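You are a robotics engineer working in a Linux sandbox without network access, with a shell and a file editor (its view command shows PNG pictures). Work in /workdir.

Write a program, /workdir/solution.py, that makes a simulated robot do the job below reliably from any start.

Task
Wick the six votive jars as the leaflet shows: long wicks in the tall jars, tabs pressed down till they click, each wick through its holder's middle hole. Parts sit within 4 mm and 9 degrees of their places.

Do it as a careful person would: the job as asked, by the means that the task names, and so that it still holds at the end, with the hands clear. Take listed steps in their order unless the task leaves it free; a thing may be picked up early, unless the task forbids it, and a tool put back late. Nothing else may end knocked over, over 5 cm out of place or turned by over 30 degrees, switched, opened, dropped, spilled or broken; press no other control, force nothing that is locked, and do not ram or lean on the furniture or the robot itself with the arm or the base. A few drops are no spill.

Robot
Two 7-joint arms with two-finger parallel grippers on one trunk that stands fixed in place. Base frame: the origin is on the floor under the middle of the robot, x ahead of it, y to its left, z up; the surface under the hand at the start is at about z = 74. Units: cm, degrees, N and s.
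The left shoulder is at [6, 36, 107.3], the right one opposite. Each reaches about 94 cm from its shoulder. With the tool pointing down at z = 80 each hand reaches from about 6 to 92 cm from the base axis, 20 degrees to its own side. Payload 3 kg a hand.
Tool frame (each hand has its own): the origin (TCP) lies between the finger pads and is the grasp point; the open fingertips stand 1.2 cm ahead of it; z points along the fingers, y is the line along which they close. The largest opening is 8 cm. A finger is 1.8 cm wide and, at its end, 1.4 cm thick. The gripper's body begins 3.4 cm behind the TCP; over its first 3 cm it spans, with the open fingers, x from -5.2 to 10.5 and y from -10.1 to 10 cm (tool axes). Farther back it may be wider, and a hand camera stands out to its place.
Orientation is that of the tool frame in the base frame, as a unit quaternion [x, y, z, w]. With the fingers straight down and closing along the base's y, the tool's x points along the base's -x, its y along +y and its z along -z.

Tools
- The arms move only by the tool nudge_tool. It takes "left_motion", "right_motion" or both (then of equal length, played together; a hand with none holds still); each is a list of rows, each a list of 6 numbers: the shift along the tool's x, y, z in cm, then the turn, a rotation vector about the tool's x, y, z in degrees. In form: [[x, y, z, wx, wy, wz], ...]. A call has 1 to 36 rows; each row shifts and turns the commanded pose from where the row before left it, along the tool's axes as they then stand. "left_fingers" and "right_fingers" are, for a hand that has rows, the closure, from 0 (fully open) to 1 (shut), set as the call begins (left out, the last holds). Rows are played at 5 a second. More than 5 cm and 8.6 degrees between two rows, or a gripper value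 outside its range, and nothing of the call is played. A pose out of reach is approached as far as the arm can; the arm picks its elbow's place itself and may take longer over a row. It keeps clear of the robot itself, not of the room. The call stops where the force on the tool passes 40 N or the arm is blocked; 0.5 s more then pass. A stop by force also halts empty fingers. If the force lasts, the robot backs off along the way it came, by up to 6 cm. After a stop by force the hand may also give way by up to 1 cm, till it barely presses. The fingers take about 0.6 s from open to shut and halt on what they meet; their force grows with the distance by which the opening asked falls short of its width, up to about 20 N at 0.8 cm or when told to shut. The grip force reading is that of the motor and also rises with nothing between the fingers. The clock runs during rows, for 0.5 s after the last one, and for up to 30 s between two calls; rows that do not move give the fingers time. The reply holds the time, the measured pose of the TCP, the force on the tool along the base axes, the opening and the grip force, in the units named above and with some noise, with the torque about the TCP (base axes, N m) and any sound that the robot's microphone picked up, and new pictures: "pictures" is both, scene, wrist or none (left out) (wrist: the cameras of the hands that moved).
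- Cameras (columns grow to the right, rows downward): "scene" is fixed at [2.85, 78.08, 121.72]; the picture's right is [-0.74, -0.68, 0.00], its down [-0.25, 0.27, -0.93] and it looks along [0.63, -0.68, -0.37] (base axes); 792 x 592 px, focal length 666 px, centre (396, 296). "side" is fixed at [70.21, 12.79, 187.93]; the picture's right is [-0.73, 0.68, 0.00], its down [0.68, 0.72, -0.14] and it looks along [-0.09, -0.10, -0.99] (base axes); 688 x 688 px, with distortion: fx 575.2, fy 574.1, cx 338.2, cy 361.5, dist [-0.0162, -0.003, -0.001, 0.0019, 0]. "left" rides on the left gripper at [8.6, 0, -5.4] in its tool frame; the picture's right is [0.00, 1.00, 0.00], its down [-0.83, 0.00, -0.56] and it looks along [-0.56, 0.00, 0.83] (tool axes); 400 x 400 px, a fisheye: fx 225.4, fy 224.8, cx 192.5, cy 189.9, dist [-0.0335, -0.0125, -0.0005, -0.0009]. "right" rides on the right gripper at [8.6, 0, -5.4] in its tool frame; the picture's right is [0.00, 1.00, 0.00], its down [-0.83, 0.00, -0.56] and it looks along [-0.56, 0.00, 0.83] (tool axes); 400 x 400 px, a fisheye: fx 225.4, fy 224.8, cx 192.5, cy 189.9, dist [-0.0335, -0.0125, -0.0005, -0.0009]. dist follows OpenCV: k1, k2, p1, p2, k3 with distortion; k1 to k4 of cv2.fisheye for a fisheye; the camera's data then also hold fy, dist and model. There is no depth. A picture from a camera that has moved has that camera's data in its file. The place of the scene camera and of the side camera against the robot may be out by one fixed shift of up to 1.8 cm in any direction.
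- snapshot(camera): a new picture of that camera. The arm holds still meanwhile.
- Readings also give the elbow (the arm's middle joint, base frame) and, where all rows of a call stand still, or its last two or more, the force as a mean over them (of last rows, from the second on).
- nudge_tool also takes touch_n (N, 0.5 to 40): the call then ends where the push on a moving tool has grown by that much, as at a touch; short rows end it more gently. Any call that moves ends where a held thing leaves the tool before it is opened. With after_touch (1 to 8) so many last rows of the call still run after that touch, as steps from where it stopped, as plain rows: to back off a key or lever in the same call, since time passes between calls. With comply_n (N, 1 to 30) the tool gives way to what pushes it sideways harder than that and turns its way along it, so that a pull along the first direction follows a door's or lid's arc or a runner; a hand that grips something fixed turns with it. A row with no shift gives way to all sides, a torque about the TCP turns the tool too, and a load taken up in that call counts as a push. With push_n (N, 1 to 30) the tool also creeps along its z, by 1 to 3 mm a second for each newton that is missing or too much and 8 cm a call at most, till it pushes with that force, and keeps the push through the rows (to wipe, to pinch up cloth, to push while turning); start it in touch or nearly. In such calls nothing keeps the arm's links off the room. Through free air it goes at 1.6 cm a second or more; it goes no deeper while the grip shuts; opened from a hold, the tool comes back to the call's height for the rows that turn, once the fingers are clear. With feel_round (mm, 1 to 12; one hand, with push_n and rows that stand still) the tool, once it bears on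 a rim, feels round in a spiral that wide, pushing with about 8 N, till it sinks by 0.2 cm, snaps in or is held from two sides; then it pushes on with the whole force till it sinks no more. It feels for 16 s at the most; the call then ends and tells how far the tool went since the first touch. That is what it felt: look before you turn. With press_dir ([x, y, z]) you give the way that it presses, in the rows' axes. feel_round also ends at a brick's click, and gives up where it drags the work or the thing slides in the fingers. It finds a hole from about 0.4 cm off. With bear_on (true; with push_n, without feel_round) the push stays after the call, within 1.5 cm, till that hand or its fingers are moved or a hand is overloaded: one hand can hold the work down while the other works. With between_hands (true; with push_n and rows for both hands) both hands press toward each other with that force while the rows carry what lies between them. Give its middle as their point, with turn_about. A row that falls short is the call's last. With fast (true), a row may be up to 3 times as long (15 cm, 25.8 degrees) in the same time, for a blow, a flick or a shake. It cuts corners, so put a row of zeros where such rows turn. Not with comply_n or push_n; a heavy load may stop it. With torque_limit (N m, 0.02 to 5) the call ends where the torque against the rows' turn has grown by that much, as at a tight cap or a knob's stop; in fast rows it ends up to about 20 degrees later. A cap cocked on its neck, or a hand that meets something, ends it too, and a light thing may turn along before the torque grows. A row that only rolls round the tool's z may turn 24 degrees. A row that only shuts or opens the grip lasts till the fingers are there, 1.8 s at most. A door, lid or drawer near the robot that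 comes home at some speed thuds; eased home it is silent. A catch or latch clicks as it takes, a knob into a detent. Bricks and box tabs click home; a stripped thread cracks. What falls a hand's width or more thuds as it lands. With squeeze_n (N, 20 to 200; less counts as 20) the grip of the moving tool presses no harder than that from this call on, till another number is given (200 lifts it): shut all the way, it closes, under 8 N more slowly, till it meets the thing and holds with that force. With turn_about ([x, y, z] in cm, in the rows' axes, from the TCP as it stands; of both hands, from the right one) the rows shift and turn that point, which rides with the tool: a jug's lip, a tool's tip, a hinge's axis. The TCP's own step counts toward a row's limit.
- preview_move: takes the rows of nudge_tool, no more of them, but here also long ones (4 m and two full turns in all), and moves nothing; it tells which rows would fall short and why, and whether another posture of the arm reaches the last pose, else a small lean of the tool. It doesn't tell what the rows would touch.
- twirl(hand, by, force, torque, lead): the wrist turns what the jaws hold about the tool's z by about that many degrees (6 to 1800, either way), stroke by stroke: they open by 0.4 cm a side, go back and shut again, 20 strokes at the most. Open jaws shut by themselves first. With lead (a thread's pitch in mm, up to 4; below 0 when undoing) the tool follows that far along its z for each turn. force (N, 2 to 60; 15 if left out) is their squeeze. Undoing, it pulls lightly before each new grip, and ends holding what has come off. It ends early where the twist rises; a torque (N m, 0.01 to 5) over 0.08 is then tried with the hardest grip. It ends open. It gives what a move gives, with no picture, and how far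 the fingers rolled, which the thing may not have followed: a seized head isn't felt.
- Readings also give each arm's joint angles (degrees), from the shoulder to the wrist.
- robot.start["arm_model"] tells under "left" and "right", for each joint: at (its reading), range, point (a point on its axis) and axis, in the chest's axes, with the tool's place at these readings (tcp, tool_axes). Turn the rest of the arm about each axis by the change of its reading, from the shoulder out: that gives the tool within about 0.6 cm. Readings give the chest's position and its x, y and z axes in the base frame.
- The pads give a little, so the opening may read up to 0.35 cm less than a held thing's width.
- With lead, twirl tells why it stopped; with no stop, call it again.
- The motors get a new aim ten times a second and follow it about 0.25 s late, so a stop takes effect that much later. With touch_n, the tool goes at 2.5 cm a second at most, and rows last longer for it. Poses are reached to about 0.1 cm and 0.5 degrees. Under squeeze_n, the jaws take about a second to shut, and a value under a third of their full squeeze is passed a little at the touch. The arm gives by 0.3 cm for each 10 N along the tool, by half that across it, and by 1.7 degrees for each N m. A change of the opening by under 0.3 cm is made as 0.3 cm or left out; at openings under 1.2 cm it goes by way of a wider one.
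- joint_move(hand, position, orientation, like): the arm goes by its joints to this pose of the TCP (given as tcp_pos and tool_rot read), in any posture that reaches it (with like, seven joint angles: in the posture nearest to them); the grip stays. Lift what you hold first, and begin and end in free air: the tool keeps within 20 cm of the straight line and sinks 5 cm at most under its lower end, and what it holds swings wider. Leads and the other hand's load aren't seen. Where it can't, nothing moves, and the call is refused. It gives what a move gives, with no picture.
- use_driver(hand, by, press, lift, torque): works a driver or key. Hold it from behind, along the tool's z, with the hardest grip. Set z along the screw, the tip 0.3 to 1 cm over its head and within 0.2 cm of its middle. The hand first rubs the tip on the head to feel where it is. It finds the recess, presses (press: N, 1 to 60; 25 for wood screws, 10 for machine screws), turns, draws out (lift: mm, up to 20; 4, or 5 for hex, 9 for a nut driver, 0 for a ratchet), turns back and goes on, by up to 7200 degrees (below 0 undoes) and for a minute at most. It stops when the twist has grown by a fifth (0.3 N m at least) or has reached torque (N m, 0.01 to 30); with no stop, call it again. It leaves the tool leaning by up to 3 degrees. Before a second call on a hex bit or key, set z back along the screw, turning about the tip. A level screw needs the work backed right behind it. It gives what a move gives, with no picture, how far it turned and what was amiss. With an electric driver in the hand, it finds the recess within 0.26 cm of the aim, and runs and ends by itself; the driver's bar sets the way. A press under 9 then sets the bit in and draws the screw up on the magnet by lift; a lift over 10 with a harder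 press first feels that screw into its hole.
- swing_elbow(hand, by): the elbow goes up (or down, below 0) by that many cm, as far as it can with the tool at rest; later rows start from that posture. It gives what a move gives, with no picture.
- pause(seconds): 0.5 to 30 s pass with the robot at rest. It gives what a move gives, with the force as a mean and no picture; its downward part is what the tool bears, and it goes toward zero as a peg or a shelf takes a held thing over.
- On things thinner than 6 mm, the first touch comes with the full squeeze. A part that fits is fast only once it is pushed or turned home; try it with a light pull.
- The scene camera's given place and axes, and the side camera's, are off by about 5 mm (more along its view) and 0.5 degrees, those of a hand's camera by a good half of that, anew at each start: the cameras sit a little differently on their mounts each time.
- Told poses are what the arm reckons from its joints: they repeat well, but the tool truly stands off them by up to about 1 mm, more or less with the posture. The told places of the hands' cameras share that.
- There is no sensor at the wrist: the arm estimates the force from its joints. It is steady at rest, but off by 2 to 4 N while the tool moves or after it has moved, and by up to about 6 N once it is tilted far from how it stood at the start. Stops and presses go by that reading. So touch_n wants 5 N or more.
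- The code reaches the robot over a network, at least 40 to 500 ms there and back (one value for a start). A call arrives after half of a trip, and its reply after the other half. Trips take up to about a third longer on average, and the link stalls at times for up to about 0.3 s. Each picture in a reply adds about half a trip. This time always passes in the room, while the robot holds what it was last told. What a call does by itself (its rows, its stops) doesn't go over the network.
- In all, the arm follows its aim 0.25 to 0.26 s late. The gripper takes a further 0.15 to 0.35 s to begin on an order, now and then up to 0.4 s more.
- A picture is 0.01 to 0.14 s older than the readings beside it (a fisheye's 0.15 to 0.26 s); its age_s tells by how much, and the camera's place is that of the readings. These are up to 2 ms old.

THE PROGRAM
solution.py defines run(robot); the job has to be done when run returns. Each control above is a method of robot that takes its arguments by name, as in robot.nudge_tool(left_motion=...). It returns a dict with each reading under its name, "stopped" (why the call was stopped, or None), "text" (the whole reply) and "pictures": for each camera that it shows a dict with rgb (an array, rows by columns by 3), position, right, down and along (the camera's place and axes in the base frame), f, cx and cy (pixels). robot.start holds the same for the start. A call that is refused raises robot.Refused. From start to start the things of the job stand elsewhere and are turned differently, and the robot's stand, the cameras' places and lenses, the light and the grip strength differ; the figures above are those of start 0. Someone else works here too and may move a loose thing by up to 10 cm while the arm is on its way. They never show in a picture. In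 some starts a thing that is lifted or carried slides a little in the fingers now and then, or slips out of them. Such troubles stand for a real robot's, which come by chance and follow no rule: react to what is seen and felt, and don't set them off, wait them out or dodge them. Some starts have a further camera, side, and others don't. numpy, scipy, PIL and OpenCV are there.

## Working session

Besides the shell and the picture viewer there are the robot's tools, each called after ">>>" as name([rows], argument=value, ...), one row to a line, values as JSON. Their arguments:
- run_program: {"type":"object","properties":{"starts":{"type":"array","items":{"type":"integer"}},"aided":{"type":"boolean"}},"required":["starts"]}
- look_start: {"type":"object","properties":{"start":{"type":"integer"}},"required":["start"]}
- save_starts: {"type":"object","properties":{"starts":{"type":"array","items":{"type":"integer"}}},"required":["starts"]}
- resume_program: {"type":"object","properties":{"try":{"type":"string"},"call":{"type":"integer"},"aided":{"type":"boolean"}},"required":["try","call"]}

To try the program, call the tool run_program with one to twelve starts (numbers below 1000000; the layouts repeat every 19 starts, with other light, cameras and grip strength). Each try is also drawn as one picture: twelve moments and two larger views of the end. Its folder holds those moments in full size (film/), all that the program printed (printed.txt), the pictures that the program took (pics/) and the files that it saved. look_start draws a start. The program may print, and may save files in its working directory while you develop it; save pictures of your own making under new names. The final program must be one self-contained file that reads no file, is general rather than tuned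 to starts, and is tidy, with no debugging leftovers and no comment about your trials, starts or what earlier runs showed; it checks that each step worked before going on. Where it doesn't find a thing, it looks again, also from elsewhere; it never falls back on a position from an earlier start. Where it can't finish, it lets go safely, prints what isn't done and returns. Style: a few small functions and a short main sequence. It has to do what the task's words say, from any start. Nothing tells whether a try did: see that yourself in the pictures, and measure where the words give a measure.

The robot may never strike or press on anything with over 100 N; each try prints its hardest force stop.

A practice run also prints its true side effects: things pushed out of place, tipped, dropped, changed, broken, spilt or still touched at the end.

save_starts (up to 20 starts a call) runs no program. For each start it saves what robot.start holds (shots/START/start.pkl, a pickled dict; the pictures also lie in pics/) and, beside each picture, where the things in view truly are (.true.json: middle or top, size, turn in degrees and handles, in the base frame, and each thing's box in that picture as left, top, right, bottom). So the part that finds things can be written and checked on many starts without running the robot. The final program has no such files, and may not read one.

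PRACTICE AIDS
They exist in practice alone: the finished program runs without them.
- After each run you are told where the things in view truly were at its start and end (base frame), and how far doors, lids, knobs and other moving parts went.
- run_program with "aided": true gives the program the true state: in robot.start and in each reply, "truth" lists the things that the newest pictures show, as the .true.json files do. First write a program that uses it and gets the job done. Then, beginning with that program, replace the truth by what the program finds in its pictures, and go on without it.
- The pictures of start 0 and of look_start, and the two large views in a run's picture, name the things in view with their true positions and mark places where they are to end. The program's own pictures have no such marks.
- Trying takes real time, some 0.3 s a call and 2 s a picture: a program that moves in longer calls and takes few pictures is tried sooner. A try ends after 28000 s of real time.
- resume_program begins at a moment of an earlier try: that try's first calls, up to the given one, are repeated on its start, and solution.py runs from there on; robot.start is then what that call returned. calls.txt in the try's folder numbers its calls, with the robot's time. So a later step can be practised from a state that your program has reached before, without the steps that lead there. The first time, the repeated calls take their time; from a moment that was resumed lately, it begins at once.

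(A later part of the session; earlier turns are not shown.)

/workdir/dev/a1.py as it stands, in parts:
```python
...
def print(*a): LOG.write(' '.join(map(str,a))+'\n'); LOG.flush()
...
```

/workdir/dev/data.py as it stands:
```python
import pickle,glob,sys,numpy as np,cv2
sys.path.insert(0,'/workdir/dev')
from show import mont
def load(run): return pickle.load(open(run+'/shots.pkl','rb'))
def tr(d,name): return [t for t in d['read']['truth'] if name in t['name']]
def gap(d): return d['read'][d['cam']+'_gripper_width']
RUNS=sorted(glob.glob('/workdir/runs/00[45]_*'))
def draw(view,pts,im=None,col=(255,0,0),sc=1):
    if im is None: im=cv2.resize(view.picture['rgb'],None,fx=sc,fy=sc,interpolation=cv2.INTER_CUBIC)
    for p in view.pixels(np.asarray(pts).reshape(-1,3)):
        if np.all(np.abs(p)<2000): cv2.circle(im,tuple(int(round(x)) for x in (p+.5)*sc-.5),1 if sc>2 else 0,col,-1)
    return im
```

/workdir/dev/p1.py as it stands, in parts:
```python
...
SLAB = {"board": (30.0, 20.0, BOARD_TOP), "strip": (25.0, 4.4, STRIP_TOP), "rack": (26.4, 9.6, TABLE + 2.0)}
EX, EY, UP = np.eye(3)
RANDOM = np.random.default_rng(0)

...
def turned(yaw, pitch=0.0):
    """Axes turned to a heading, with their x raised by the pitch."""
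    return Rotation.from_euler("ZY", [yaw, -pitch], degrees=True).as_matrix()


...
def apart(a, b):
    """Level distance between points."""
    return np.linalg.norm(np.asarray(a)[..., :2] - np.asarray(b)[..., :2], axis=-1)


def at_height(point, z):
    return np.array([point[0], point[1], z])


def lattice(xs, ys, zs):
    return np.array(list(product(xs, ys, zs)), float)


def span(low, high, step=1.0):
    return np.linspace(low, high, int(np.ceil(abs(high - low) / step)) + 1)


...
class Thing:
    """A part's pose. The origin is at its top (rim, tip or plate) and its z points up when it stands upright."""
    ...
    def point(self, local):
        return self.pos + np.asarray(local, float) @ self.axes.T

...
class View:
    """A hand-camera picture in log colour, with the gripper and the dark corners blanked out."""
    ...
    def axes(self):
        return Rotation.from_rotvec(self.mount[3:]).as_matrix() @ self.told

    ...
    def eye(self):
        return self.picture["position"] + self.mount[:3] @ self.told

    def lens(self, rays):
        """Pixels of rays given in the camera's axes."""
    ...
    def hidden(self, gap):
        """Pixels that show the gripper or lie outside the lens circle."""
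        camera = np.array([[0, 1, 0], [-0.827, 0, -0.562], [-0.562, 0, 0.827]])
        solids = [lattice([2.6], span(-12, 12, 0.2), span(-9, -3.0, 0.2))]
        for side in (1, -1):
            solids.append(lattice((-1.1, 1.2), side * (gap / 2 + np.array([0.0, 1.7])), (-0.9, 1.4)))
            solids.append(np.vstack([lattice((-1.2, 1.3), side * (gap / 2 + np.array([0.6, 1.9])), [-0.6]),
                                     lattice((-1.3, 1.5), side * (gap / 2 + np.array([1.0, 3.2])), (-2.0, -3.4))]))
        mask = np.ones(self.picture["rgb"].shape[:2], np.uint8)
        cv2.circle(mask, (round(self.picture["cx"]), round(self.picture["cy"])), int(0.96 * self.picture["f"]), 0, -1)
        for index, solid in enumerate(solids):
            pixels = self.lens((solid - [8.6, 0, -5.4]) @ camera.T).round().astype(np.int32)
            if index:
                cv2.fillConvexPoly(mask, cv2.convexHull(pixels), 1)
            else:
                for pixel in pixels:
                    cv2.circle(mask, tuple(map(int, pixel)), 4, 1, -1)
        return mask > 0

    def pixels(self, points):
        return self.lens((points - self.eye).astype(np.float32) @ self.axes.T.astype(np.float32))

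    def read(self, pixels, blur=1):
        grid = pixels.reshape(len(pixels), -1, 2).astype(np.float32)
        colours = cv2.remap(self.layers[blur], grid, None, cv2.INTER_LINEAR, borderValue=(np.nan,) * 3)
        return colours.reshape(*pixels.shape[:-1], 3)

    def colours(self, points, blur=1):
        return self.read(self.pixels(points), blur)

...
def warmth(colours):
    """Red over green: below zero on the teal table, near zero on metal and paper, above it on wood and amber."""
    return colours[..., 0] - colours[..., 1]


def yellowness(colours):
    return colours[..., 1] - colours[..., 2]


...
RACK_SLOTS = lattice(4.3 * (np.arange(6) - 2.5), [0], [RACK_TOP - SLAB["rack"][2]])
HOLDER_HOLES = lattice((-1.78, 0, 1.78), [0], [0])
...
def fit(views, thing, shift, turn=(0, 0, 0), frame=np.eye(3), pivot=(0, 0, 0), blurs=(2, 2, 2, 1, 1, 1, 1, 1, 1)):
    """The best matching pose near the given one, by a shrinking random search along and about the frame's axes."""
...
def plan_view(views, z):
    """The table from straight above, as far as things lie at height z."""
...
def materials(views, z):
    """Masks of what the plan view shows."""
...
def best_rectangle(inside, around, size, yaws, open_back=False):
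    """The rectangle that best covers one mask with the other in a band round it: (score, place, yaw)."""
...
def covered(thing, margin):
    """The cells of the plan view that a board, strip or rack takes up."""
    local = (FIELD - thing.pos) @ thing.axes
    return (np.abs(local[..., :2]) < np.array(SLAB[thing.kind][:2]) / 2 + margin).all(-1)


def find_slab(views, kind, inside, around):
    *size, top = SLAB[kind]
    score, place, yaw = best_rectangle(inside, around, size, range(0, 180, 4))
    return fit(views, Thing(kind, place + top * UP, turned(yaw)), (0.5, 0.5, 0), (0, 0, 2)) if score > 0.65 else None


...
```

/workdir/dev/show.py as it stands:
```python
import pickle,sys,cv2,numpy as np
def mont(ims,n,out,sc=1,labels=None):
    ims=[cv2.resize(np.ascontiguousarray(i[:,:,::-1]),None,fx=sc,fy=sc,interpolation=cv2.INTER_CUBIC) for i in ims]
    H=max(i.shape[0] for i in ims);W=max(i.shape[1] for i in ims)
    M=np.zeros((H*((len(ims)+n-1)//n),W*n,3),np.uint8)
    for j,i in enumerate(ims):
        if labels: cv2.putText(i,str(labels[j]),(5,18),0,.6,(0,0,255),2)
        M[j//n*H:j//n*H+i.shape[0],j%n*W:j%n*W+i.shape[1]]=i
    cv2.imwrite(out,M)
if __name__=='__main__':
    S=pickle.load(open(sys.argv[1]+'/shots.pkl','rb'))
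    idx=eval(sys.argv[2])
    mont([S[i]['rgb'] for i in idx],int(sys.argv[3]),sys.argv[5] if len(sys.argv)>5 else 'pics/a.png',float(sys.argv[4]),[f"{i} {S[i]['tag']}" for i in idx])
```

```bash
cd /workdir; python /tmp/t.py; cat tr.py; sed -n 1,80p runs/005_start7/log.txt | cut -c1-200
```

```text
4_start1 board [ 0.28 -0.32] 0.3 0.58 rack [ 0.54 -0.09] -0.6 0.55 strip [6.16 0.34] -0.4 0.62 leaf [71. 35.] 5 0.92 2.9
4_start3 board [0.11 0.03] -0.2 0.56 rack [-0.08 -0.2 ] -0.3 0.59 strip [6.   0.04] -0.4 0.65 leaf [90. 26.] -13 0.89 2.5
4_start4 board [ 0.01 -0.18] 0.3 0.62 rack [ 0.13 -0.33] -0.0 0.66 strip [6.27 0.23] 0.5 0.69 leaf [90. -1.] 20 0.85 2.4
4_start5 board [-0.32 -0.  ] 0.4 0.61 rack [-0.16 -0.09] -0.0 0.68 strip [ 6.2  -0.13] -0.0 0.6 leaf [73.  9.] -1 0.93 2.4
_start10 board [ 0.02 -0.02] -0.4 0.65 rack [-0.02 -0.24] 0.1 0.7 strip [6.13 0.19] 0.4 0.7 leaf [88. 18.] -1 0.83 2.4
_start11 board [-0.35  0.22] -0.8 0.53 rack [-0.53  0.04] -0.8 0.55 strip [ 5.97 -0.36] 0.1 0.61 leaf [81. 21.] -13 0.92 2.3
_start12 board [-0.35 -0.33] 0.5 0.63 rack [-0.48 -0.08] 0.1 0.61 strip [ 6.2  -0.23] -0.6 0.62 leaf [84. 27.] -1 0.9 2.5
5_start2 board [-0.14 -0.01] -0.2 0.6 rack [-12.44  47.16] -8.0 0.18 strip [ 6.11 -0.18] -0.2 0.65 leaf [77. 25.] 5 0.91 2.6
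5_start6 board [-0.33 -0.03] 0.3 0.58 rack [-0.06 -0.07] 0.2 0.56 strip [ 6.05 -0.27] 0.1 0.61 leaf [72.  9.] -13 0.91 2.6
5_start7 board [0.02 0.06] -0.3 0.56 rack [-0.32  0.27] -0.5 0.59 strip [ 5.81 -0.17] -0.9 0.58 leaf [80.  7.] -1 0.93 2.6
5_start8 board [-0.27  0.05] 0.4 0.63 rack [ 0.22 -0.25] -0.0 0.6 strip [ 5.91 -0.02] 1.0 0.62 leaf [77. 29.] -10 0.92 2.4
5_start9 board [-0.   -0.52] -0.3 0.62 rack [ 0.12 -0.24] -0.1 0.67 strip [ 6.36 -0.11] -0.1 0.64 leaf [81. 25.] -4 0.86 2.4
import json,glob
def truth(s):
    T={}
    for f in glob.glob(f'/workdir/shots/{s}/pics/*.true.json'):
        for t in json.load(open(f))['things']:
            T[(t['name'],tuple(t['centre']))]=t
    return [T[k] for k in sorted(T)]
if __name__=='__main__':
    for s in range(19):
        T=truth(s)
        print('---',s)
        names=sorted(set(t['name'] for t in T))
        for n in names:
            L=[t for t in T if t['name']==n]
            print(' ',n,set(tuple(t['size']) for t in L),set(tuple(t['foot_top_z']) for t in L),[(t['centre'][0],t['centre'][1])+(() if 'jar' in n else (int(t['yaw']),)) for t in L], set(k for t in L for k in t)-{'name','centre','size','yaw','tilt','foot_top_z','box'})
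60.1 tall 1 plan 1.9 0 -30 0 grip [ 0.08  0.04 -3.1 ] y-16 t0 w5.75
      over [ 0.09  0.01 -3.12] y-16 t0 w5.75
      set dz 0.01 [48.0, 8.9, 78.9] y-47.0 t0 [47.88  8.99 75.1 ]
77.9 tall 2 plan 0.1 15 -30 0 grip [-0.03  0.   -3.04] y-23 t0 w5.78
      over [ 0.01  0.05 -3.07] y-23 t0 w5.78
      set dz -0.07 [57.6, 6.9, 78.9] y-53.0 t0 [57.66  6.91 75.1 ]
95.4 tall 0 plan 0.1 15 -30 0 grip [-0.01  0.08 -3.18] y-64 t0 w5.78
      over [ 0.    0.05 -3.22] y-64 t0 w5.78
      set dz 0.08 [67.4, 4.8, 78.9] y-94.0 t0 [67.44  4.83 75.1 ]
112.9 short 0 plan 0.5 0 -60 0 grip [ 0.06  0.03 -1.98] y-27 t0 w5.78
      over [-0.01  0.04 -1.95] y-26 t0 w5.78
      set dz 0.11 [50.0, 18.7, 77.7] y-86.0 t0 [49.96 18.77 75.1 ]
130.3 short 2 plan 2.7 15 30 0 grip [ 0.04  0.01 -1.77] y-117 t0 w5.75
      over [ 0.04  0.03 -1.75] y-117 t0 w5.75
      set dz -0.14 [59.7, 16.6, 77.7] y-87.0 t0 [59.74 16.69 75.1 ]
147.7 short 1 plan 0.6 30 30 0 grip [-0.11  0.02 -1.9 ] y-38 t0 w5.72
      over [-0.02 -0.04 -1.88] y-38 t0 w5.72
      set dz -0.01 [69.4, 14.6, 77.7] y-7.0 t0 [69.52 14.61 75.1 ]
wick 0 plan 0.1 right 30 30 0
172.4   grip [ 0.03  0.01 -4.55] y48 t0 w0.16
      over [-0.06  0.01 -4.52] y48 t0 w0.16
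   !! 179.3 ['heard: snap'] stopped in row 9 (right hand): the force on the tool changed by as much as was asked; the commanded pose now lies on the row's line, as far along as the tool got
      press 0.06 [0.2 0.2 1.5] snap 0.16 stopped in row 9 (ri
      set [67.4, 4.8, 80.5] y79.0 t0 jar [67.4, 4.8, 78.9] y-94.0 t0
wick 1 plan 0.2 right 30 45 0
188.5   grip [ 0.05  0.09 -4.46] y48 t0 w0.16
      over [ 0.03  0.07 -4.49] y67 t0 w0.16
   !! 195.9 ['heard: snap'] stopped in row 8 (right hand): the force on the tool changed by as much as was asked; the commanded pose now lies on the row's line, as far along as the tool got
      press -0.02 [ 0.8 -0.1  1.4] snap 0.16 stopped in row 8 (ri
      set [57.6, 6.9, 80.5] y112.0 t0 jar [57.6, 6.9, 78.9] y-53.0 t0
wick 2 plan 0.2 right 30 45 0
205.8   grip [-0.07 -0.01 -4.46] y48 t0 w0.16
      over [-0.04  0.08 -4.47] y48 t0 w0.16
   !! 213.8 ['heard: snap'] stopped in row 9 (right hand): the force on the tool changed by as much as was asked; the commanded pose now lies on the row's line, as far along as the tool got
      press -0.05 [0.7 0.7 2. ] snap 0.16 stopped in row 9 (ri
      set [47.9, 8.9, 80.5] y95.0 t0 jar [47.9, 8.9, 78.9] y-46.0 t0
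wick 3 plan 2.9 right 30 45 10
   !! 232.2 ['heard: snap'] stopped in row 9 (right hand): the force on the tool changed by as much as was asked; the commanded pose now lies on the row's line, as far along as the tool got
      press -0.09 [ 3.8  0.6 -0.4] snap 0.16 stopped in row 9 (ri
wick 4 plan 0.2 right 30 45 0
   !! 250.8 ['heard: snap'] None
   off right 250.8 [59.7 16.6 81.7 45.   0. ] [0.11 0.05 0.8 ] [-0.1 -0.   0. ] 
      press -0.1 [-0.5 -2.3 13.7] snap 0.16 
   off right 254.4 [59.7 16.6 90.  45.   0. ] [-0.05 -0.12 -0.84] [-0.5  0.   0. ] 
wick 5 plan 0.1 right 0 45 0
   !! 270.4 ['heard: snap'] stopped in row 9 (right hand): the force on the tool changed by as much as was asked; the commanded pose now lies on the row's line, as far along as the tool got
      press -0.01 [0.  0.8 1. ] snap 0.16 stopped in row 9 (ri
holder 0 plan 0.6 right 26 78 0
280.2   grip [ 0.08  0.03 -1.24] y0 t0 w1.35
   !! 282.7 ['heard: thud'] stopped in row 9 (right hand): the held thing left the tool; the commanded pose is now the measured one
      over [ -2.48  -1.35 -12.91] y-7 t15 w0.0
   LOST [60.0, 0.1, 75.6] y58.0 t15
holder 2 plan 0.5 right 26 78 0
291.0   grip [-0.02 -0.02 -1.2 ] y0 t0 w1.35
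      over [-0.01  0.02 -1.24] y0 t0 w1.35
      set dz 0.01 1.76 [57.6, 6.9, 82.5] y78.0 t0 -102 jar [57.6, 6.9, 78.9] y-53.0 t0
holder 4 plan 0.5 right 26 78 0
308.0   grip [ 0.07  0.09 -1.17] y0 t0 w1.35
      over [ 0.02  0.13 -1.15] y0 t0 w1.35
      set dz -0.03 1.76 [47.8, 9.0, 82.5] y78.0 t0 -102 jar [47.9, 8.9, 78.9] y-46.0 t0
holder 1 plan 1.7 left 26 -102 0
331.9   grip [-0.18 -0.09 -1.15] y0 t0 w1.38
   !! 333.5 [] stopped in row 4 (left hand): the held thing left the tool; the commanded pose is now the measured one
      over [ -3.89  10.12 -12.43] y52 t169 w0.0
   LOST [46.9, -1.0, 76.1] y72.0 t169
holder 3 plan 1.8 left 26 -102 0
341.2   grip [ 0.01 -0.03 -1.17] y0 t0 w1.35
      over [ 0.04  0.09 -1.2 ] y0 t1 w1.35
      set dz 0.01 1.76 [59.7, 16.7, 80.1] y-102.0 t0 -102 jar [59.7, 16.6, 77.7] y-87.0 t0
holder 5 plan 2.1 right 26 78 0
364.9   grip [ 0.06  0.04 -1.21] y0 t0 w1.35
      over [-0.04  0.09 -1.19] y0 t0 w1.35
      set dz 0.02 1.76 [50.0, 18.6, 80.1] y78.0 t0 -102 jar [50.0, 18.6, 77.7] y-87.0 t0
```

View /workdir/start0/pics/000_scene.png

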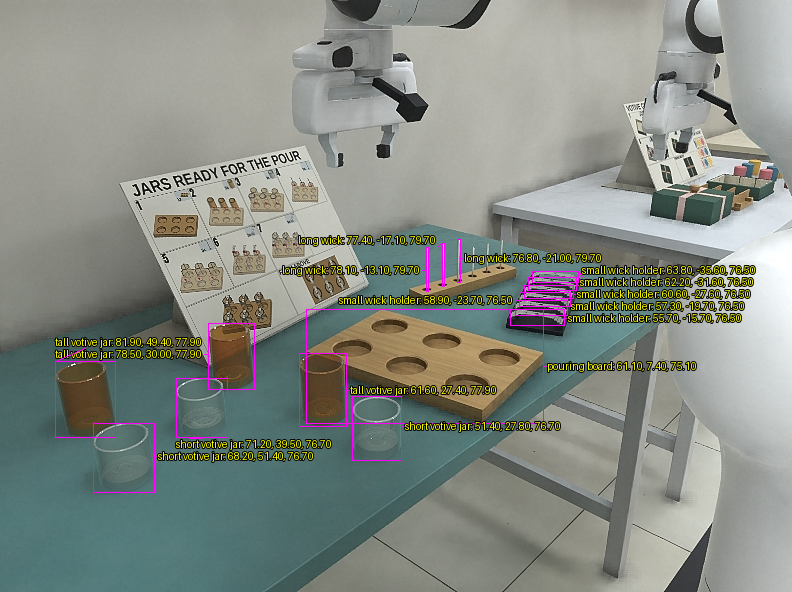

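```bash
cd /workdir; python - <<'E'
import sys; sys.path.insert(0,'dev')
from data import *
S=load('runs/005_start7')
print([(i,d['tag']) for i,d in enumerate(S)])
idx=[1,2,3,7,9,12,15,16,17,33,34,35,51,52,53,54]
mont([S[i]['rgb'] for i in idx],4,'pics/a.jpg',1,[f"{i} {S[i]['tag']}" for i in idx])
E
```

```text
[(0, 'start'), (1, 'survey'), (2, 'survey'), (3, 'survey'), (4, 'calboard'), (5, 'calboard'), (6, 'calboard'), (7, 'survey'), (8, 'survey'), (9, 'calrack'), (10, 'calrack'), (11, 'calrack'), (12, 'calrack'), (13, 'calrack'), (14, 'calrack'), (15, 'prejar tall'), (16, 'heldjar tall'), (17, 'setjar tall'), (18, 'prejar tall'), (19, 'heldjar tall'), (20, 'setjar tall'), (21, 'prejar tall'), (22, 'heldjar tall'), (23, 'setjar tall'), (24, 'prejar short'), (25, 'heldjar short'), (26, 'setjar short'), (27, 'prejar short'), (28, 'heldjar short'), (29, 'setjar short'), (30, 'prejar short'), (31, 'heldjar short'), (32, 'setjar short'), (33, 'prewick'), (34, 'heldwick tall'), (35, 'setwick tall'), (36, 'prewick'), (37, 'heldwick tall'), (38, 'setwick tall'), (39, 'prewick'), (40, 'heldwick tall'), (41, 'setwick tall'), (42, 'prewick'), (43, 'heldwick short'), (44, 'setwick short'), (45, 'prewick'), (46, 'heldwick short'), (47, 'setwick short'), (48, 'prewick'), (49, 'heldwick short'), (50, 'setwick short'), (51, 'prehold'), (52, 'griphold'), (53, 'heldhold'), (54, 'lost'), (55, 'prehold'), (56, 'griphold'), (57, 'heldhold'), (58, 'openhold'), (59, 'sethold'), (60, 'prehold'), (61, 'griphold'), (62, 'heldhold'), (63, 'openhold'), (64, 'sethold'), (65, 'prehold'), (66, 'griphold'), (67, 'heldhold'), (68, 'lost'), (69, 'prehold'), (70, 'griphold'), (71, 'heldhold'), (72, 'openhold'), (73, 'sethold'), (74, 'prehold'), (75, 'griphold'), (76, 'heldhold'), (77, 'openhold'), (78,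 'sethold'), (79, 'end')]
```

View /workdir/pics/a.jpg

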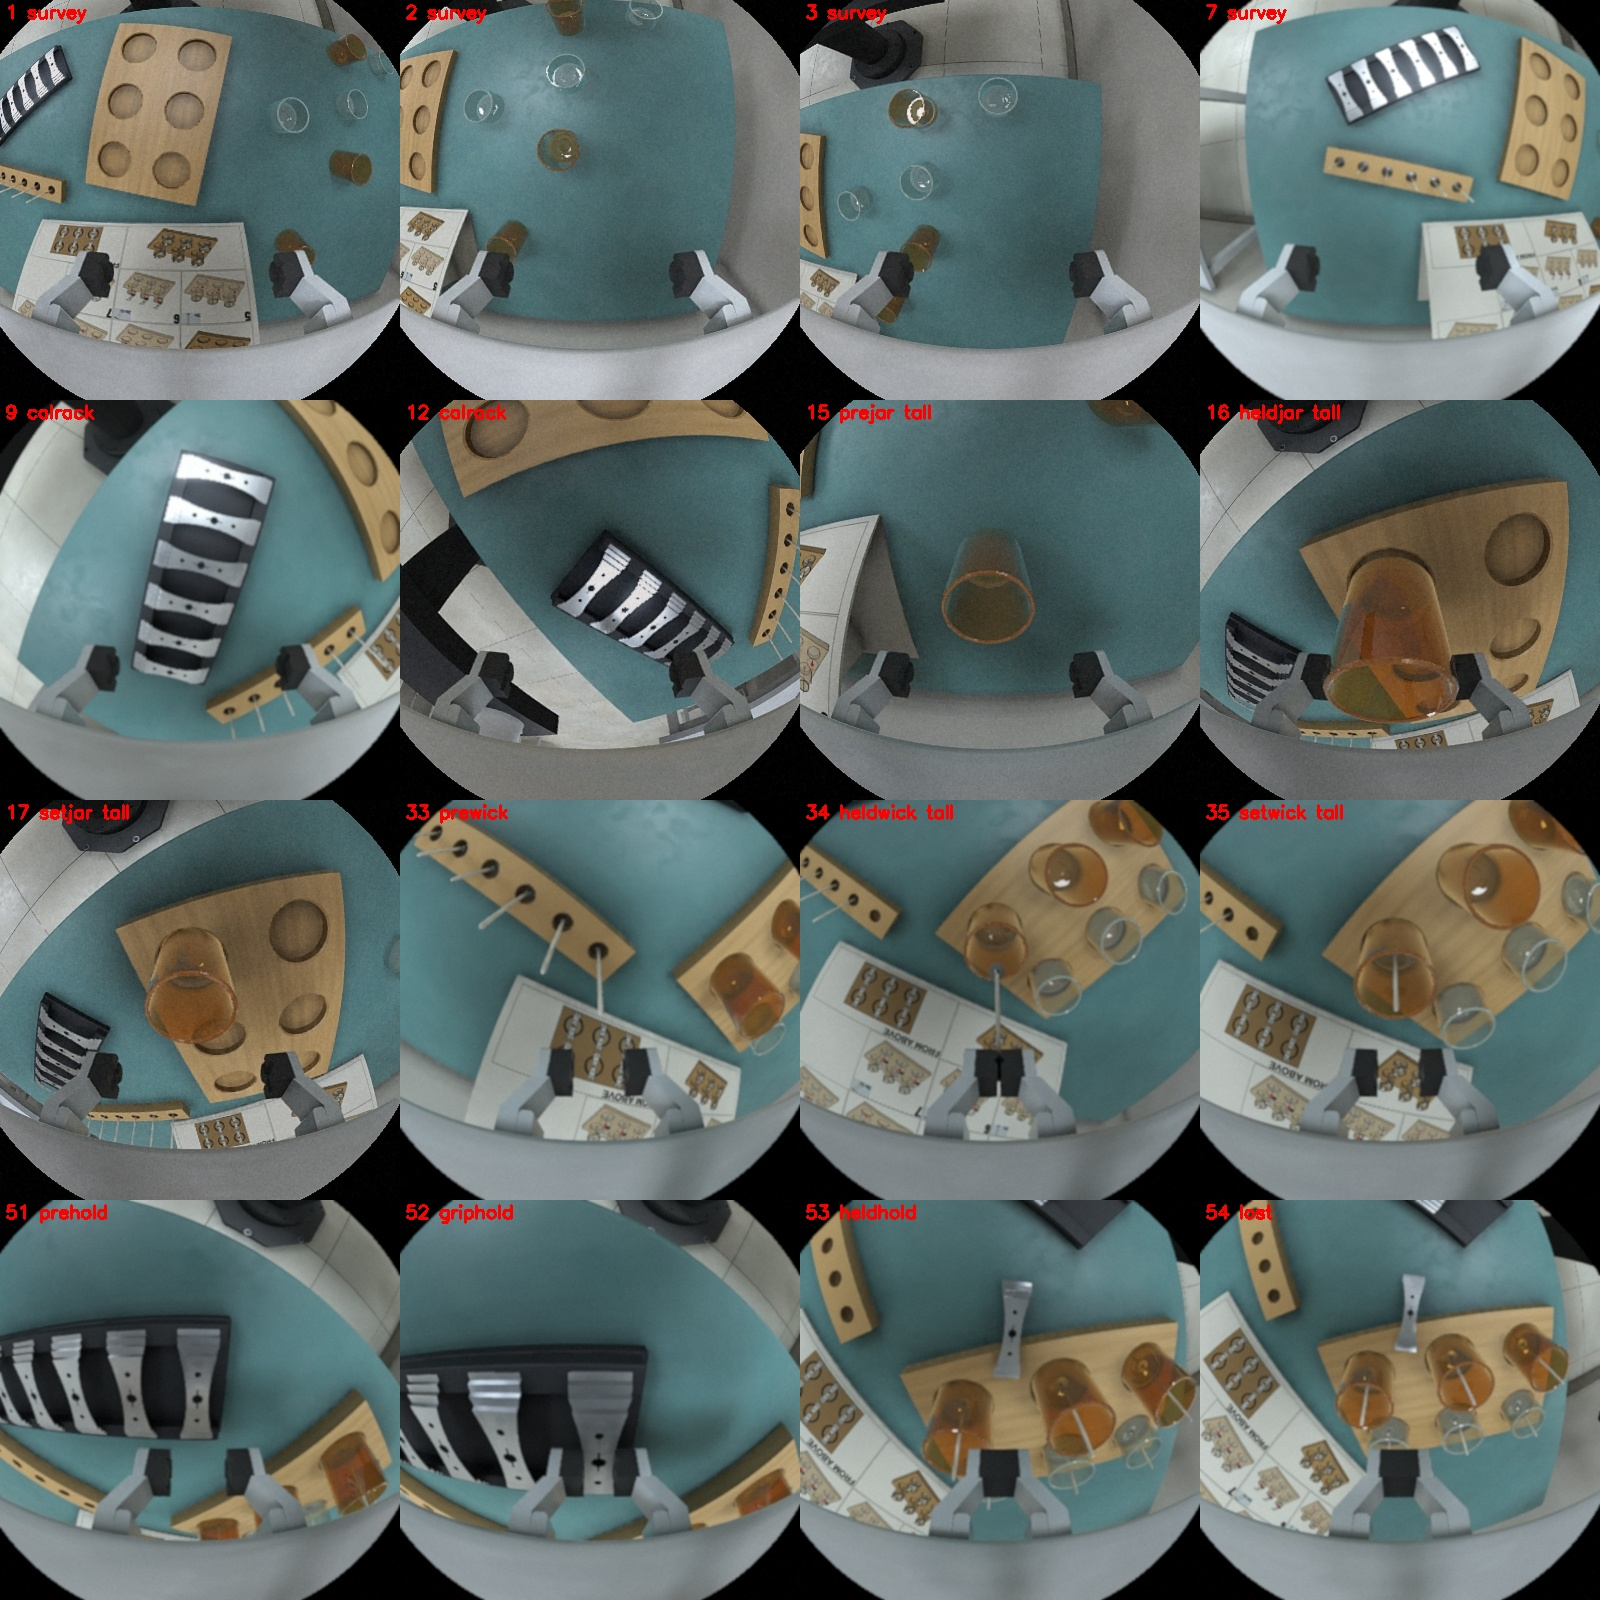

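```bash
cd /workdir; python - <<'E'
import re
s=open('dev/p1.py').read()
old=s[s.index("        camera = np.array([[0, 1, 0], [-0.827"):s.index("    def pixels(self, points):")]
new='''        solids = [lattice((-3, 2.6), (y, y + 1), (-9, -3.0)) for y in range(-12, 12)]
        for side in (1, -1):
            solids.append(lattice((-1.1, 1.2), side * (gap / 2 + np.array([0.0, 1.7])), (-0.9, 1.4)))
            solids.append(np.vstack([lattice((-1.2, 1.3), side * (gap / 2 + np.array([0.6, 1.9])), [-0.6]),
                                     lattice((-1.3, 1.5), side * (gap / 2 + np.array([1.0, 3.2])), (-2.0, -3.4))]))
        mask = np.ones(self.picture["rgb"].shape[:2], np.uint8)
        cv2.circle(mask, (round(self.picture["cx"]), round(self.picture["cy"])), int(0.96 * self.picture["f"]), 0, -1)
        for solid in solids:
            pixels = self.lens((solid - CAMERA_PLACE) @ CAMERA_AXES.T).round().astype(np.int32)
            cv2.fillConvexPoly(mask, cv2.convexHull(pixels), 1)
        return mask > 0

'''
s=s.replace(old,new)
s=s.replace("EX, EY, UP = np.eye(3)\n","CAMERA_PLACE = np.array([8.6, 0, -5.4])\nCAMERA_AXES = np.array([[0, 1, 0], [-0.827, 0, -0.562], [-0.562, 0, 0.827]])\nEX, EY, UP = np.eye(3)\n")
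s=s.replace('''    *size, top = SLAB[kind]
    score, place, yaw = best_rectangle(inside, around, size, range(0, 180, 4))
    return fit(views, Thing(kind, place + top * UP, turned(yaw)), (0.5, 0.5, 0), (0, 0, 2)) if score > 0.65 else None
''','''    """The likeliest places by colour are tried until one also has the right shape."""
    *size, top = SLAB[kind]
    for _ in range(4):
        _, place, yaw = best_rectangle(inside, around, size, range(0, 180, 4))
        slab = fit(views, Thing(kind, place + top * UP, turned(yaw)), (0.5, 0.5, 0), (0, 0, 2))
        if slab.score > 0.4:
            return slab
        inside = inside * ~covered(slab, 4)
    return None
''')
s+='''

def holder_in_slot(rack, slot):
    return Thing("holder", rack.point(slot), rack.axes @ turned(90))


def calibrate(views, rack):
    """Corrects a hand camera's mount, which the views share, until they all agree on where the holders lie."""
    mount = views[0].mount
    sightings = []
    for view in views:
        near = fit([view], rack, (0.4, 0.4, 0), (0, 0, 1))
        for index, slot in enumerate(RACK_SLOTS):
            holder = fit([view], holder_in_slot(near, slot), (0.12, 0.12, 0), (0, 0, 1.5))
            steepness = (view.eye - holder.pos)[2] / np.linalg.norm(view.eye - holder.pos)
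            if holder.score > 0.4 and steepness > 0.75:
                sightings.append((view, index, view.pixels(holder.point(HOLDER_HOLES))))

    def misfit(values):
        mount[:] = values[:6]
        holders = [Thing("holder", rack.point(slot) + [x, y, 0], turned(rack.yaw + 90 + yaw))
                   for slot, (x, y, yaw) in zip(RACK_SLOTS, values[6:].reshape(-1, 3))]
        errors = [view.pixels(holders[index].point(HOLDER_HOLES), float) - pixels for view, index, pixels in sightings]
        return np.r_[np.ravel(errors), values[:3] / 0.4, values[3:6] / 0.008, values[6:] / 10]

    solved = least_squares(misfit, np.zeros(24), loss="soft_l1", f_scale=1.0)
    errors = misfit(solved.x)
    return len(sightings), np.median(np.abs(errors[:6 * len(sightings)])), solved.x
'''
s=s.replace('''    def pixels(self, points):
        return self.lens((points - self.eye).astype(np.float32) @ self.axes.T.astype(np.float32))''','''    def pixels(self, points, precision=np.float32):
        return self.lens((points - self.eye).astype(precision) @ self.axes.T.astype(precision))''')
open('dev/p1.py','w').write(s)
E
cat > /tmp/t2.py <<'E'
import sys; sys.path.insert(0,'/workdir/dev')
from data import *; from p1 import *; import time
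np.set_printoptions(precision=2,suppress=True,linewidth=200)
M={}
for run in RUNS:
    S=load(run); t0=time.time()
    V=[View(d,np.zeros(6),gap(d)) for d in S if d['tag']=='survey']
    m=materials(V,76.1)
    r=find_slab(V,'rack',.5*m['grey']+m['dark'],m['table'])
    for cam in ('left','right'):
        mount=np.zeros(6); t0=time.time()
        C=[View(d,mount,gap(d)) for d in S if d['tag']=='calrack' and d['cam']==cam]
        n,e,x=calibrate(C,r); M[run,cam]=mount
        errs=[];errs0=[]
        for d in S:
            if d['tag']=='prehold' and d['cam']==cam:
                h=min(tr(d,'holder'),key=lambda h:apart(h['centre'],d['read'][cam+'_tcp_pos']))
                T=Thing('holder',at_height(h['centre'],76.9),turned(h['yaw']))
                errs.append((fit([View(d,mount,gap(d))],T,(.2,.2,0),(0,0,2)).pos-T.pos)@T.axes)
                errs0.append((fit([View(d,mount*0,gap(d))],T,(.2,.2,0),(0,0,2)).pos-T.pos)@T.axes)
        print(run[-8:],cam,n,round(e,2),mount[:3],np.degrees(mount[3:]),round(time.time()-t0,1),len(errs),*( (np.mean(errs,0)[:2],np.abs(errs).max(0)[:2],np.mean(errs0,0)[:2]) if errs else ()))
pickle.dump(M,open('/workdir/dev/mounts.pkl','wb'))
E
python /tmp/t2.py
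```

```text
4_start1 left 6 0.06 [0.2  0.1  0.05] [ 0.03 -0.11 -0.03] 1.0 1 [ 0.2  -0.88] [0.2  0.88] [-0.14 -0.99]
4_start1 right 16 0.14 [-0.19 -0.15 -0.06] [-0.07 -0.02 -0.01] 1.2 3 [0.02 0.04] [0.05 0.05] [0.23 0.23]
4_start3 left 7 0.04 [-0.17  0.04  0.02] [ 0.    0.03 -0.02] 0.9 0
4_start3 right 17 0.06 [0.05 0.05 0.02] [-0.01 -0.08 -0.02] 0.9 0
4_start4 left 7 0.09 [-0.06  0.02  0.02] [ 0.05 -0.07 -0.03] 0.9 0
4_start4 right 17 0.06 [0.08 0.08 0.01] [-0.11 -0.17 -0.06] 0.9 0
4_start5 left 7 0.08 [-0.12  0.22  0.12] [ 0.14 -0.04 -0.03] 1.0 2 [0.11 0.01] [0.13 0.01] [-0.2   0.13]
4_start5 right 17 0.1 [0.09 0.21 0.06] [-0.09 -0.06  0.01] 1.2 4 [0.04 0.03] [0.09 0.08] [-0.19 -0.07]
_start10 left 9 0.03 [-0.15 -0.1  -0.03] [ 0.03  0.04 -0.  ] 1.1 3 [ 0.19 -0.03] [0.23 0.06] [0.3  0.13]
_start10 right 16 0.1 [ 0.2  -0.08 -0.01] [-0.01 -0.07 -0.02] 1.1 3 [0.01 0.06] [0.04 0.12] [ 0.1  -0.15]
_start11 left 9 0.05 [-0.09  0.28  0.15] [ 0.11  0.04 -0.  ] 1.1 3 [0.02 0.21] [0.07 0.23] [-0.36  0.31]
_start11 right 16 0.09 [0.01 0.08 0.03] [ 0.16 -0.14 -0.06] 1.1 2 [-0.09 -0.01] [0.12 0.02] [-0.23 -0.06]
_start12 left 8 0.08 [0.25 0.08 0.05] [ 0.14 -0.12  0.01] 1.3 5 [0.1  0.04] [0.12 0.08] [-0.04 -0.24]
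_start12 right 16 0.11 [-0.03  0.3   0.14] [ 0.22 -0.09 -0.03] 1.1 1 [0.23 0.04] [0.23 0.04] [-0.22  0.04]Traceback (most recent call last):
  File "/tmp/t2.py", line 13, in <module>
    n,e,x=calibrate(C,r); M[run,cam]=mount
          ~~~~~~~~~^^^^^
  File "/workdir/dev/p1.py", line 382, in calibrate
    near = fit([view], rack, (0.4, 0.4, 0), (0, 0, 1))
  File "/workdir/dev/p1.py", line 288, in fit
    axes = Rotation.from_rotvec(steps[:, 3:] @ frame.T).as_matrix() @ thing.axes
                                                                      ^^^^^^^^^^
AttributeError: 'NoneType' object has no attribute 'axes'
```

```bash
cd /workdir; cat > /tmp/t3.py <<'E'
import sys; sys.path.insert(0,'/workdir/dev')
from data import *; from p1 import *; import time
ims=[]
for run in (RUNS[7],RUNS[0],RUNS[5]):
    S=load(run)
    V=[View(d,np.zeros(6),gap(d)) for d in S if d['tag']=='survey']
    m=materials(V,76.1)
    im=np.nan_to_num(np.exp(plan_view(V,76.1))-20).clip(0,255).astype(np.uint8)
    ims.append(im[::-1,::-1])
    ims.append((np.stack([m['wood'],m['table']*.5,m['dark']],-1)*255+m['pale'][...,None]*200).astype(np.uint8)[::-1,::-1])
    print(best_rectangle(.5*m['grey']+m['dark'],m['table'],(26.4,9.6),range(0,180,4)))
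v=V[0]; im=v.picture['rgb'].copy(); im[v.hidden(8)]//=2; ims.append(cv2.resize(im,(180,180)))
mont(ims,2,'pics/a.jpg',2)
E
python /tmp/t3.py
```

```text
(np.float32(0.6610342), array([30. , 39.5,  0. ]), 88)
(np.float32(0.73405445), array([40.5, -5.5,  0. ]), 112)
(np.float32(0.8376374), array([ 50. , -12.5,   0. ]), 84)
```

View /workdir/pics/a.jpg

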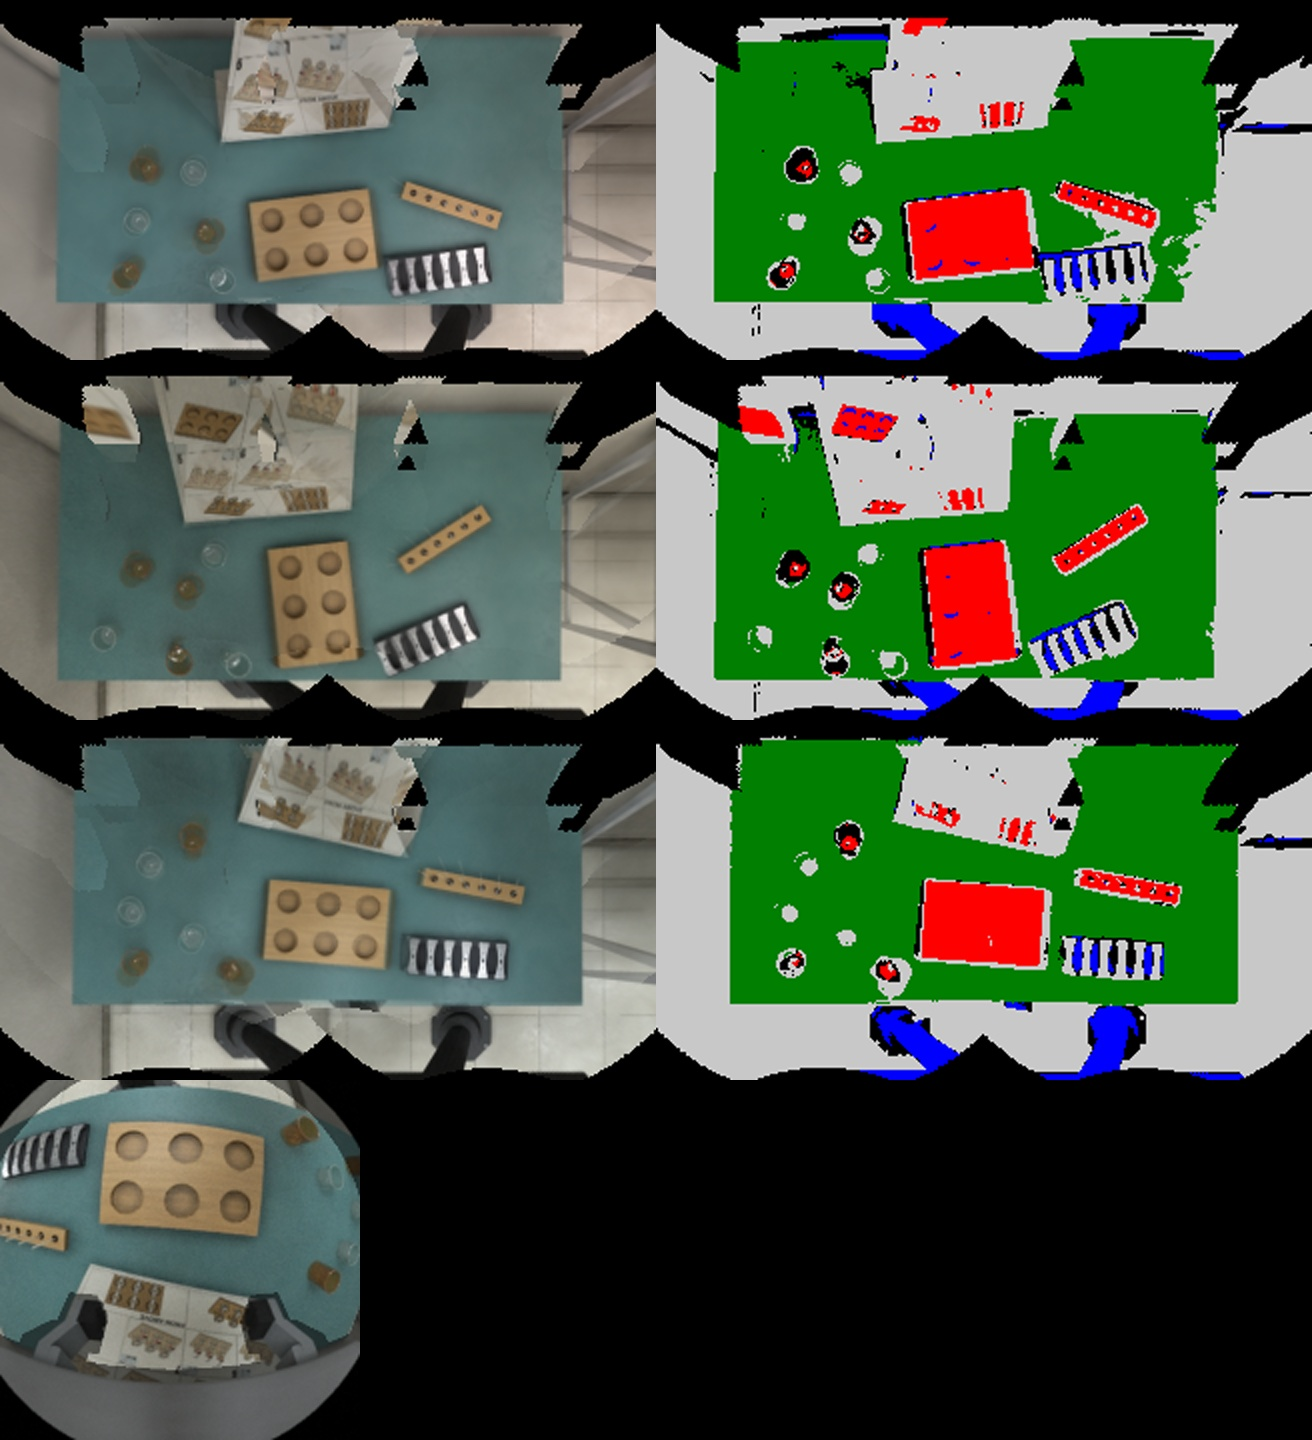

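```bash
cd /workdir; cat > /tmp/t3.py <<'E'
import sys; sys.path.insert(0,'/workdir/dev')
from data import *; from p1 import *; import time
np.set_printoptions(precision=2,suppress=True,linewidth=200)
for run in RUNS:
    S=load(run)
    for cam in ('left','right'):
        d=[d for d in S if d['tag']=='survey' and d['cam']==cam][0]
        v=View(d,np.zeros(6),8)
        c=np.log(d['rgb'].astype(float)+20)
        body=np.median(c[370:395,140:260].reshape(-1,3),0)
        L=v.layers[2]; w=warmth(L); ok=np.isfinite(w)
        t=L[ok&(w<-.12)]
        b=tr(d,'board')[0]; wood=np.nanmedian(v.colours(Thing('b',at_height(b['centre'],76.2),turned(b['yaw'])).point(lattice(span(-14,14),[0],[0]))[None])[0],0)
        f=lambda c:np.array([c[1],warmth(c),yellowness(c)])
        print(run[-8:],cam[0],'body',f(body),'table-body',f(np.median(t,0)-body),np.percentile(warmth(t-body),[5,90,97]),'wood-body',f(wood-body))
E
python /tmp/t3.py
```

```text
4_start1 l body [5.35 0.   0.02] table-body [-0.52 -0.26  0.01] [-0.28 -0.19 -0.16] wood-body [-0.38  0.17  0.27]
4_start1 r body [5.26 0.03 0.04] table-body [-0.32 -0.27  0.  ] [-0.29 -0.21 -0.19] wood-body [-0.2   0.17  0.31]
4_start3 l body [ 5.44 -0.   -0.02] table-body [-0.41 -0.26  0.01] [-0.29 -0.19 -0.15] wood-body [-0.17  0.17  0.27]
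4_start3 r body [ 5.35 -0.05 -0.03] table-body [-0.34 -0.26  0.  ] [-0.28 -0.19 -0.12] wood-body [-0.16  0.17  0.34]
4_start4 l body [5.21 0.01 0.03] table-body [-0.34 -0.26  0.02] [-0.29 -0.18 -0.15] wood-body [-0.12  0.17  0.29]
4_start4 r body [ 5.2  -0.02  0.02] table-body [-0.22 -0.25  0.02] [-0.28 -0.16 -0.13] wood-body [-0.05  0.18  0.33]
4_start5 l body [ 5.28 -0.01  0.  ] table-body [-0.45 -0.25  0.01] [-0.28 -0.19 -0.15] wood-body [-0.16  0.14  0.23]
4_start5 r body [ 5.3  -0.03  0.02] table-body [-0.33 -0.26  0.  ] [-0.28 -0.19 -0.14] wood-body [-0.13  0.17  0.32]
_start10 l body [5.17 0.   0.01] table-body [-0.46 -0.25  0.01] [-0.28 -0.2  -0.16] wood-body [-0.26  0.17  0.27]
_start10 r body [ 5.15 -0.01  0.  ] table-body [-0.4  -0.25  0.  ] [-0.27 -0.2  -0.16] wood-body [-0.2   0.19  0.32]
_start11 l body [ 5.27 -0.02  0.01] table-body [-0.41 -0.25  0.  ] [-0.29 -0.19 -0.15] wood-body [-0.14  0.15  0.26]
_start11 r body [ 5.18 -0.01  0.01] table-body [-0.37 -0.26 -0.  ] [-0.29 -0.21 -0.16] wood-body [-0.11  0.17  0.31]
_start12 l body [ 5.2  -0.02  0.03] table-body [-0.44 -0.24  0.01] [-0.27 -0.18 -0.14] wood-body [-0.35  0.19  0.3 ]
_start12 r body [ 5.25 -0.01  0.02] table-body [-0.38 -0.26  0.01] [-0.28 -0.21 -0.16] wood-body [-0.21  0.18  0.33]
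5_start2 l body [ 5.35  0.   -0.02] table-body [-0.5  -0.26  0.02] [-0.28 -0.19 -0.15] wood-body [-0.32  0.15  0.27]
5_start2 r body [5.21 0.05 0.01] table-body [-0.29 -0.27  0.  ] [-0.29 -0.21 -0.19] wood-body [-0.11  0.17  0.3 ]
5_start6 l body [5.25 0.02 0.04] table-body [-0.44 -0.26  0.02] [-0.28 -0.2  -0.17] wood-body [-0.07  0.16  0.24]
5_start6 r body [ 5.17 -0.01  0.03] table-body [-0.29 -0.24  0.01] [-0.28 -0.18 -0.15] wood-body [-0.08  0.17  0.32]
5_start7 l body [ 5.19 -0.02 -0.03] table-body [-0.39 -0.26  0.01] [-0.3  -0.2  -0.15] wood-body [-0.06  0.14  0.23]
5_start7 r body [ 5.26 -0.04 -0.02] table-body [-0.25 -0.25 -0.  ] [-0.29 -0.18 -0.12] wood-body [-0.07  0.17  0.3 ]
5_start8 l body [ 5.24 -0.02 -0.05] table-body [-0.4  -0.25  0.01] [-0.29 -0.19 -0.14] wood-body [-0.17  0.15  0.24]
5_start8 r body [ 5.25 -0.03 -0.04] table-body [-0.32 -0.27  0.  ] [-0.29 -0.19 -0.15] wood-body [-0.2   0.17  0.32]
5_start9 l body [5.23 0.03 0.04] table-body [-0.37 -0.26  0.01] [-0.29 -0.2  -0.17] wood-body [-0.16  0.16  0.28]
5_start9 r body [ 5.18 -0.02  0.  ] table-body [-0.3  -0.25  0.01] [-0.28 -0.2  -0.15] wood-body [-0.1   0.17  0.34]
```

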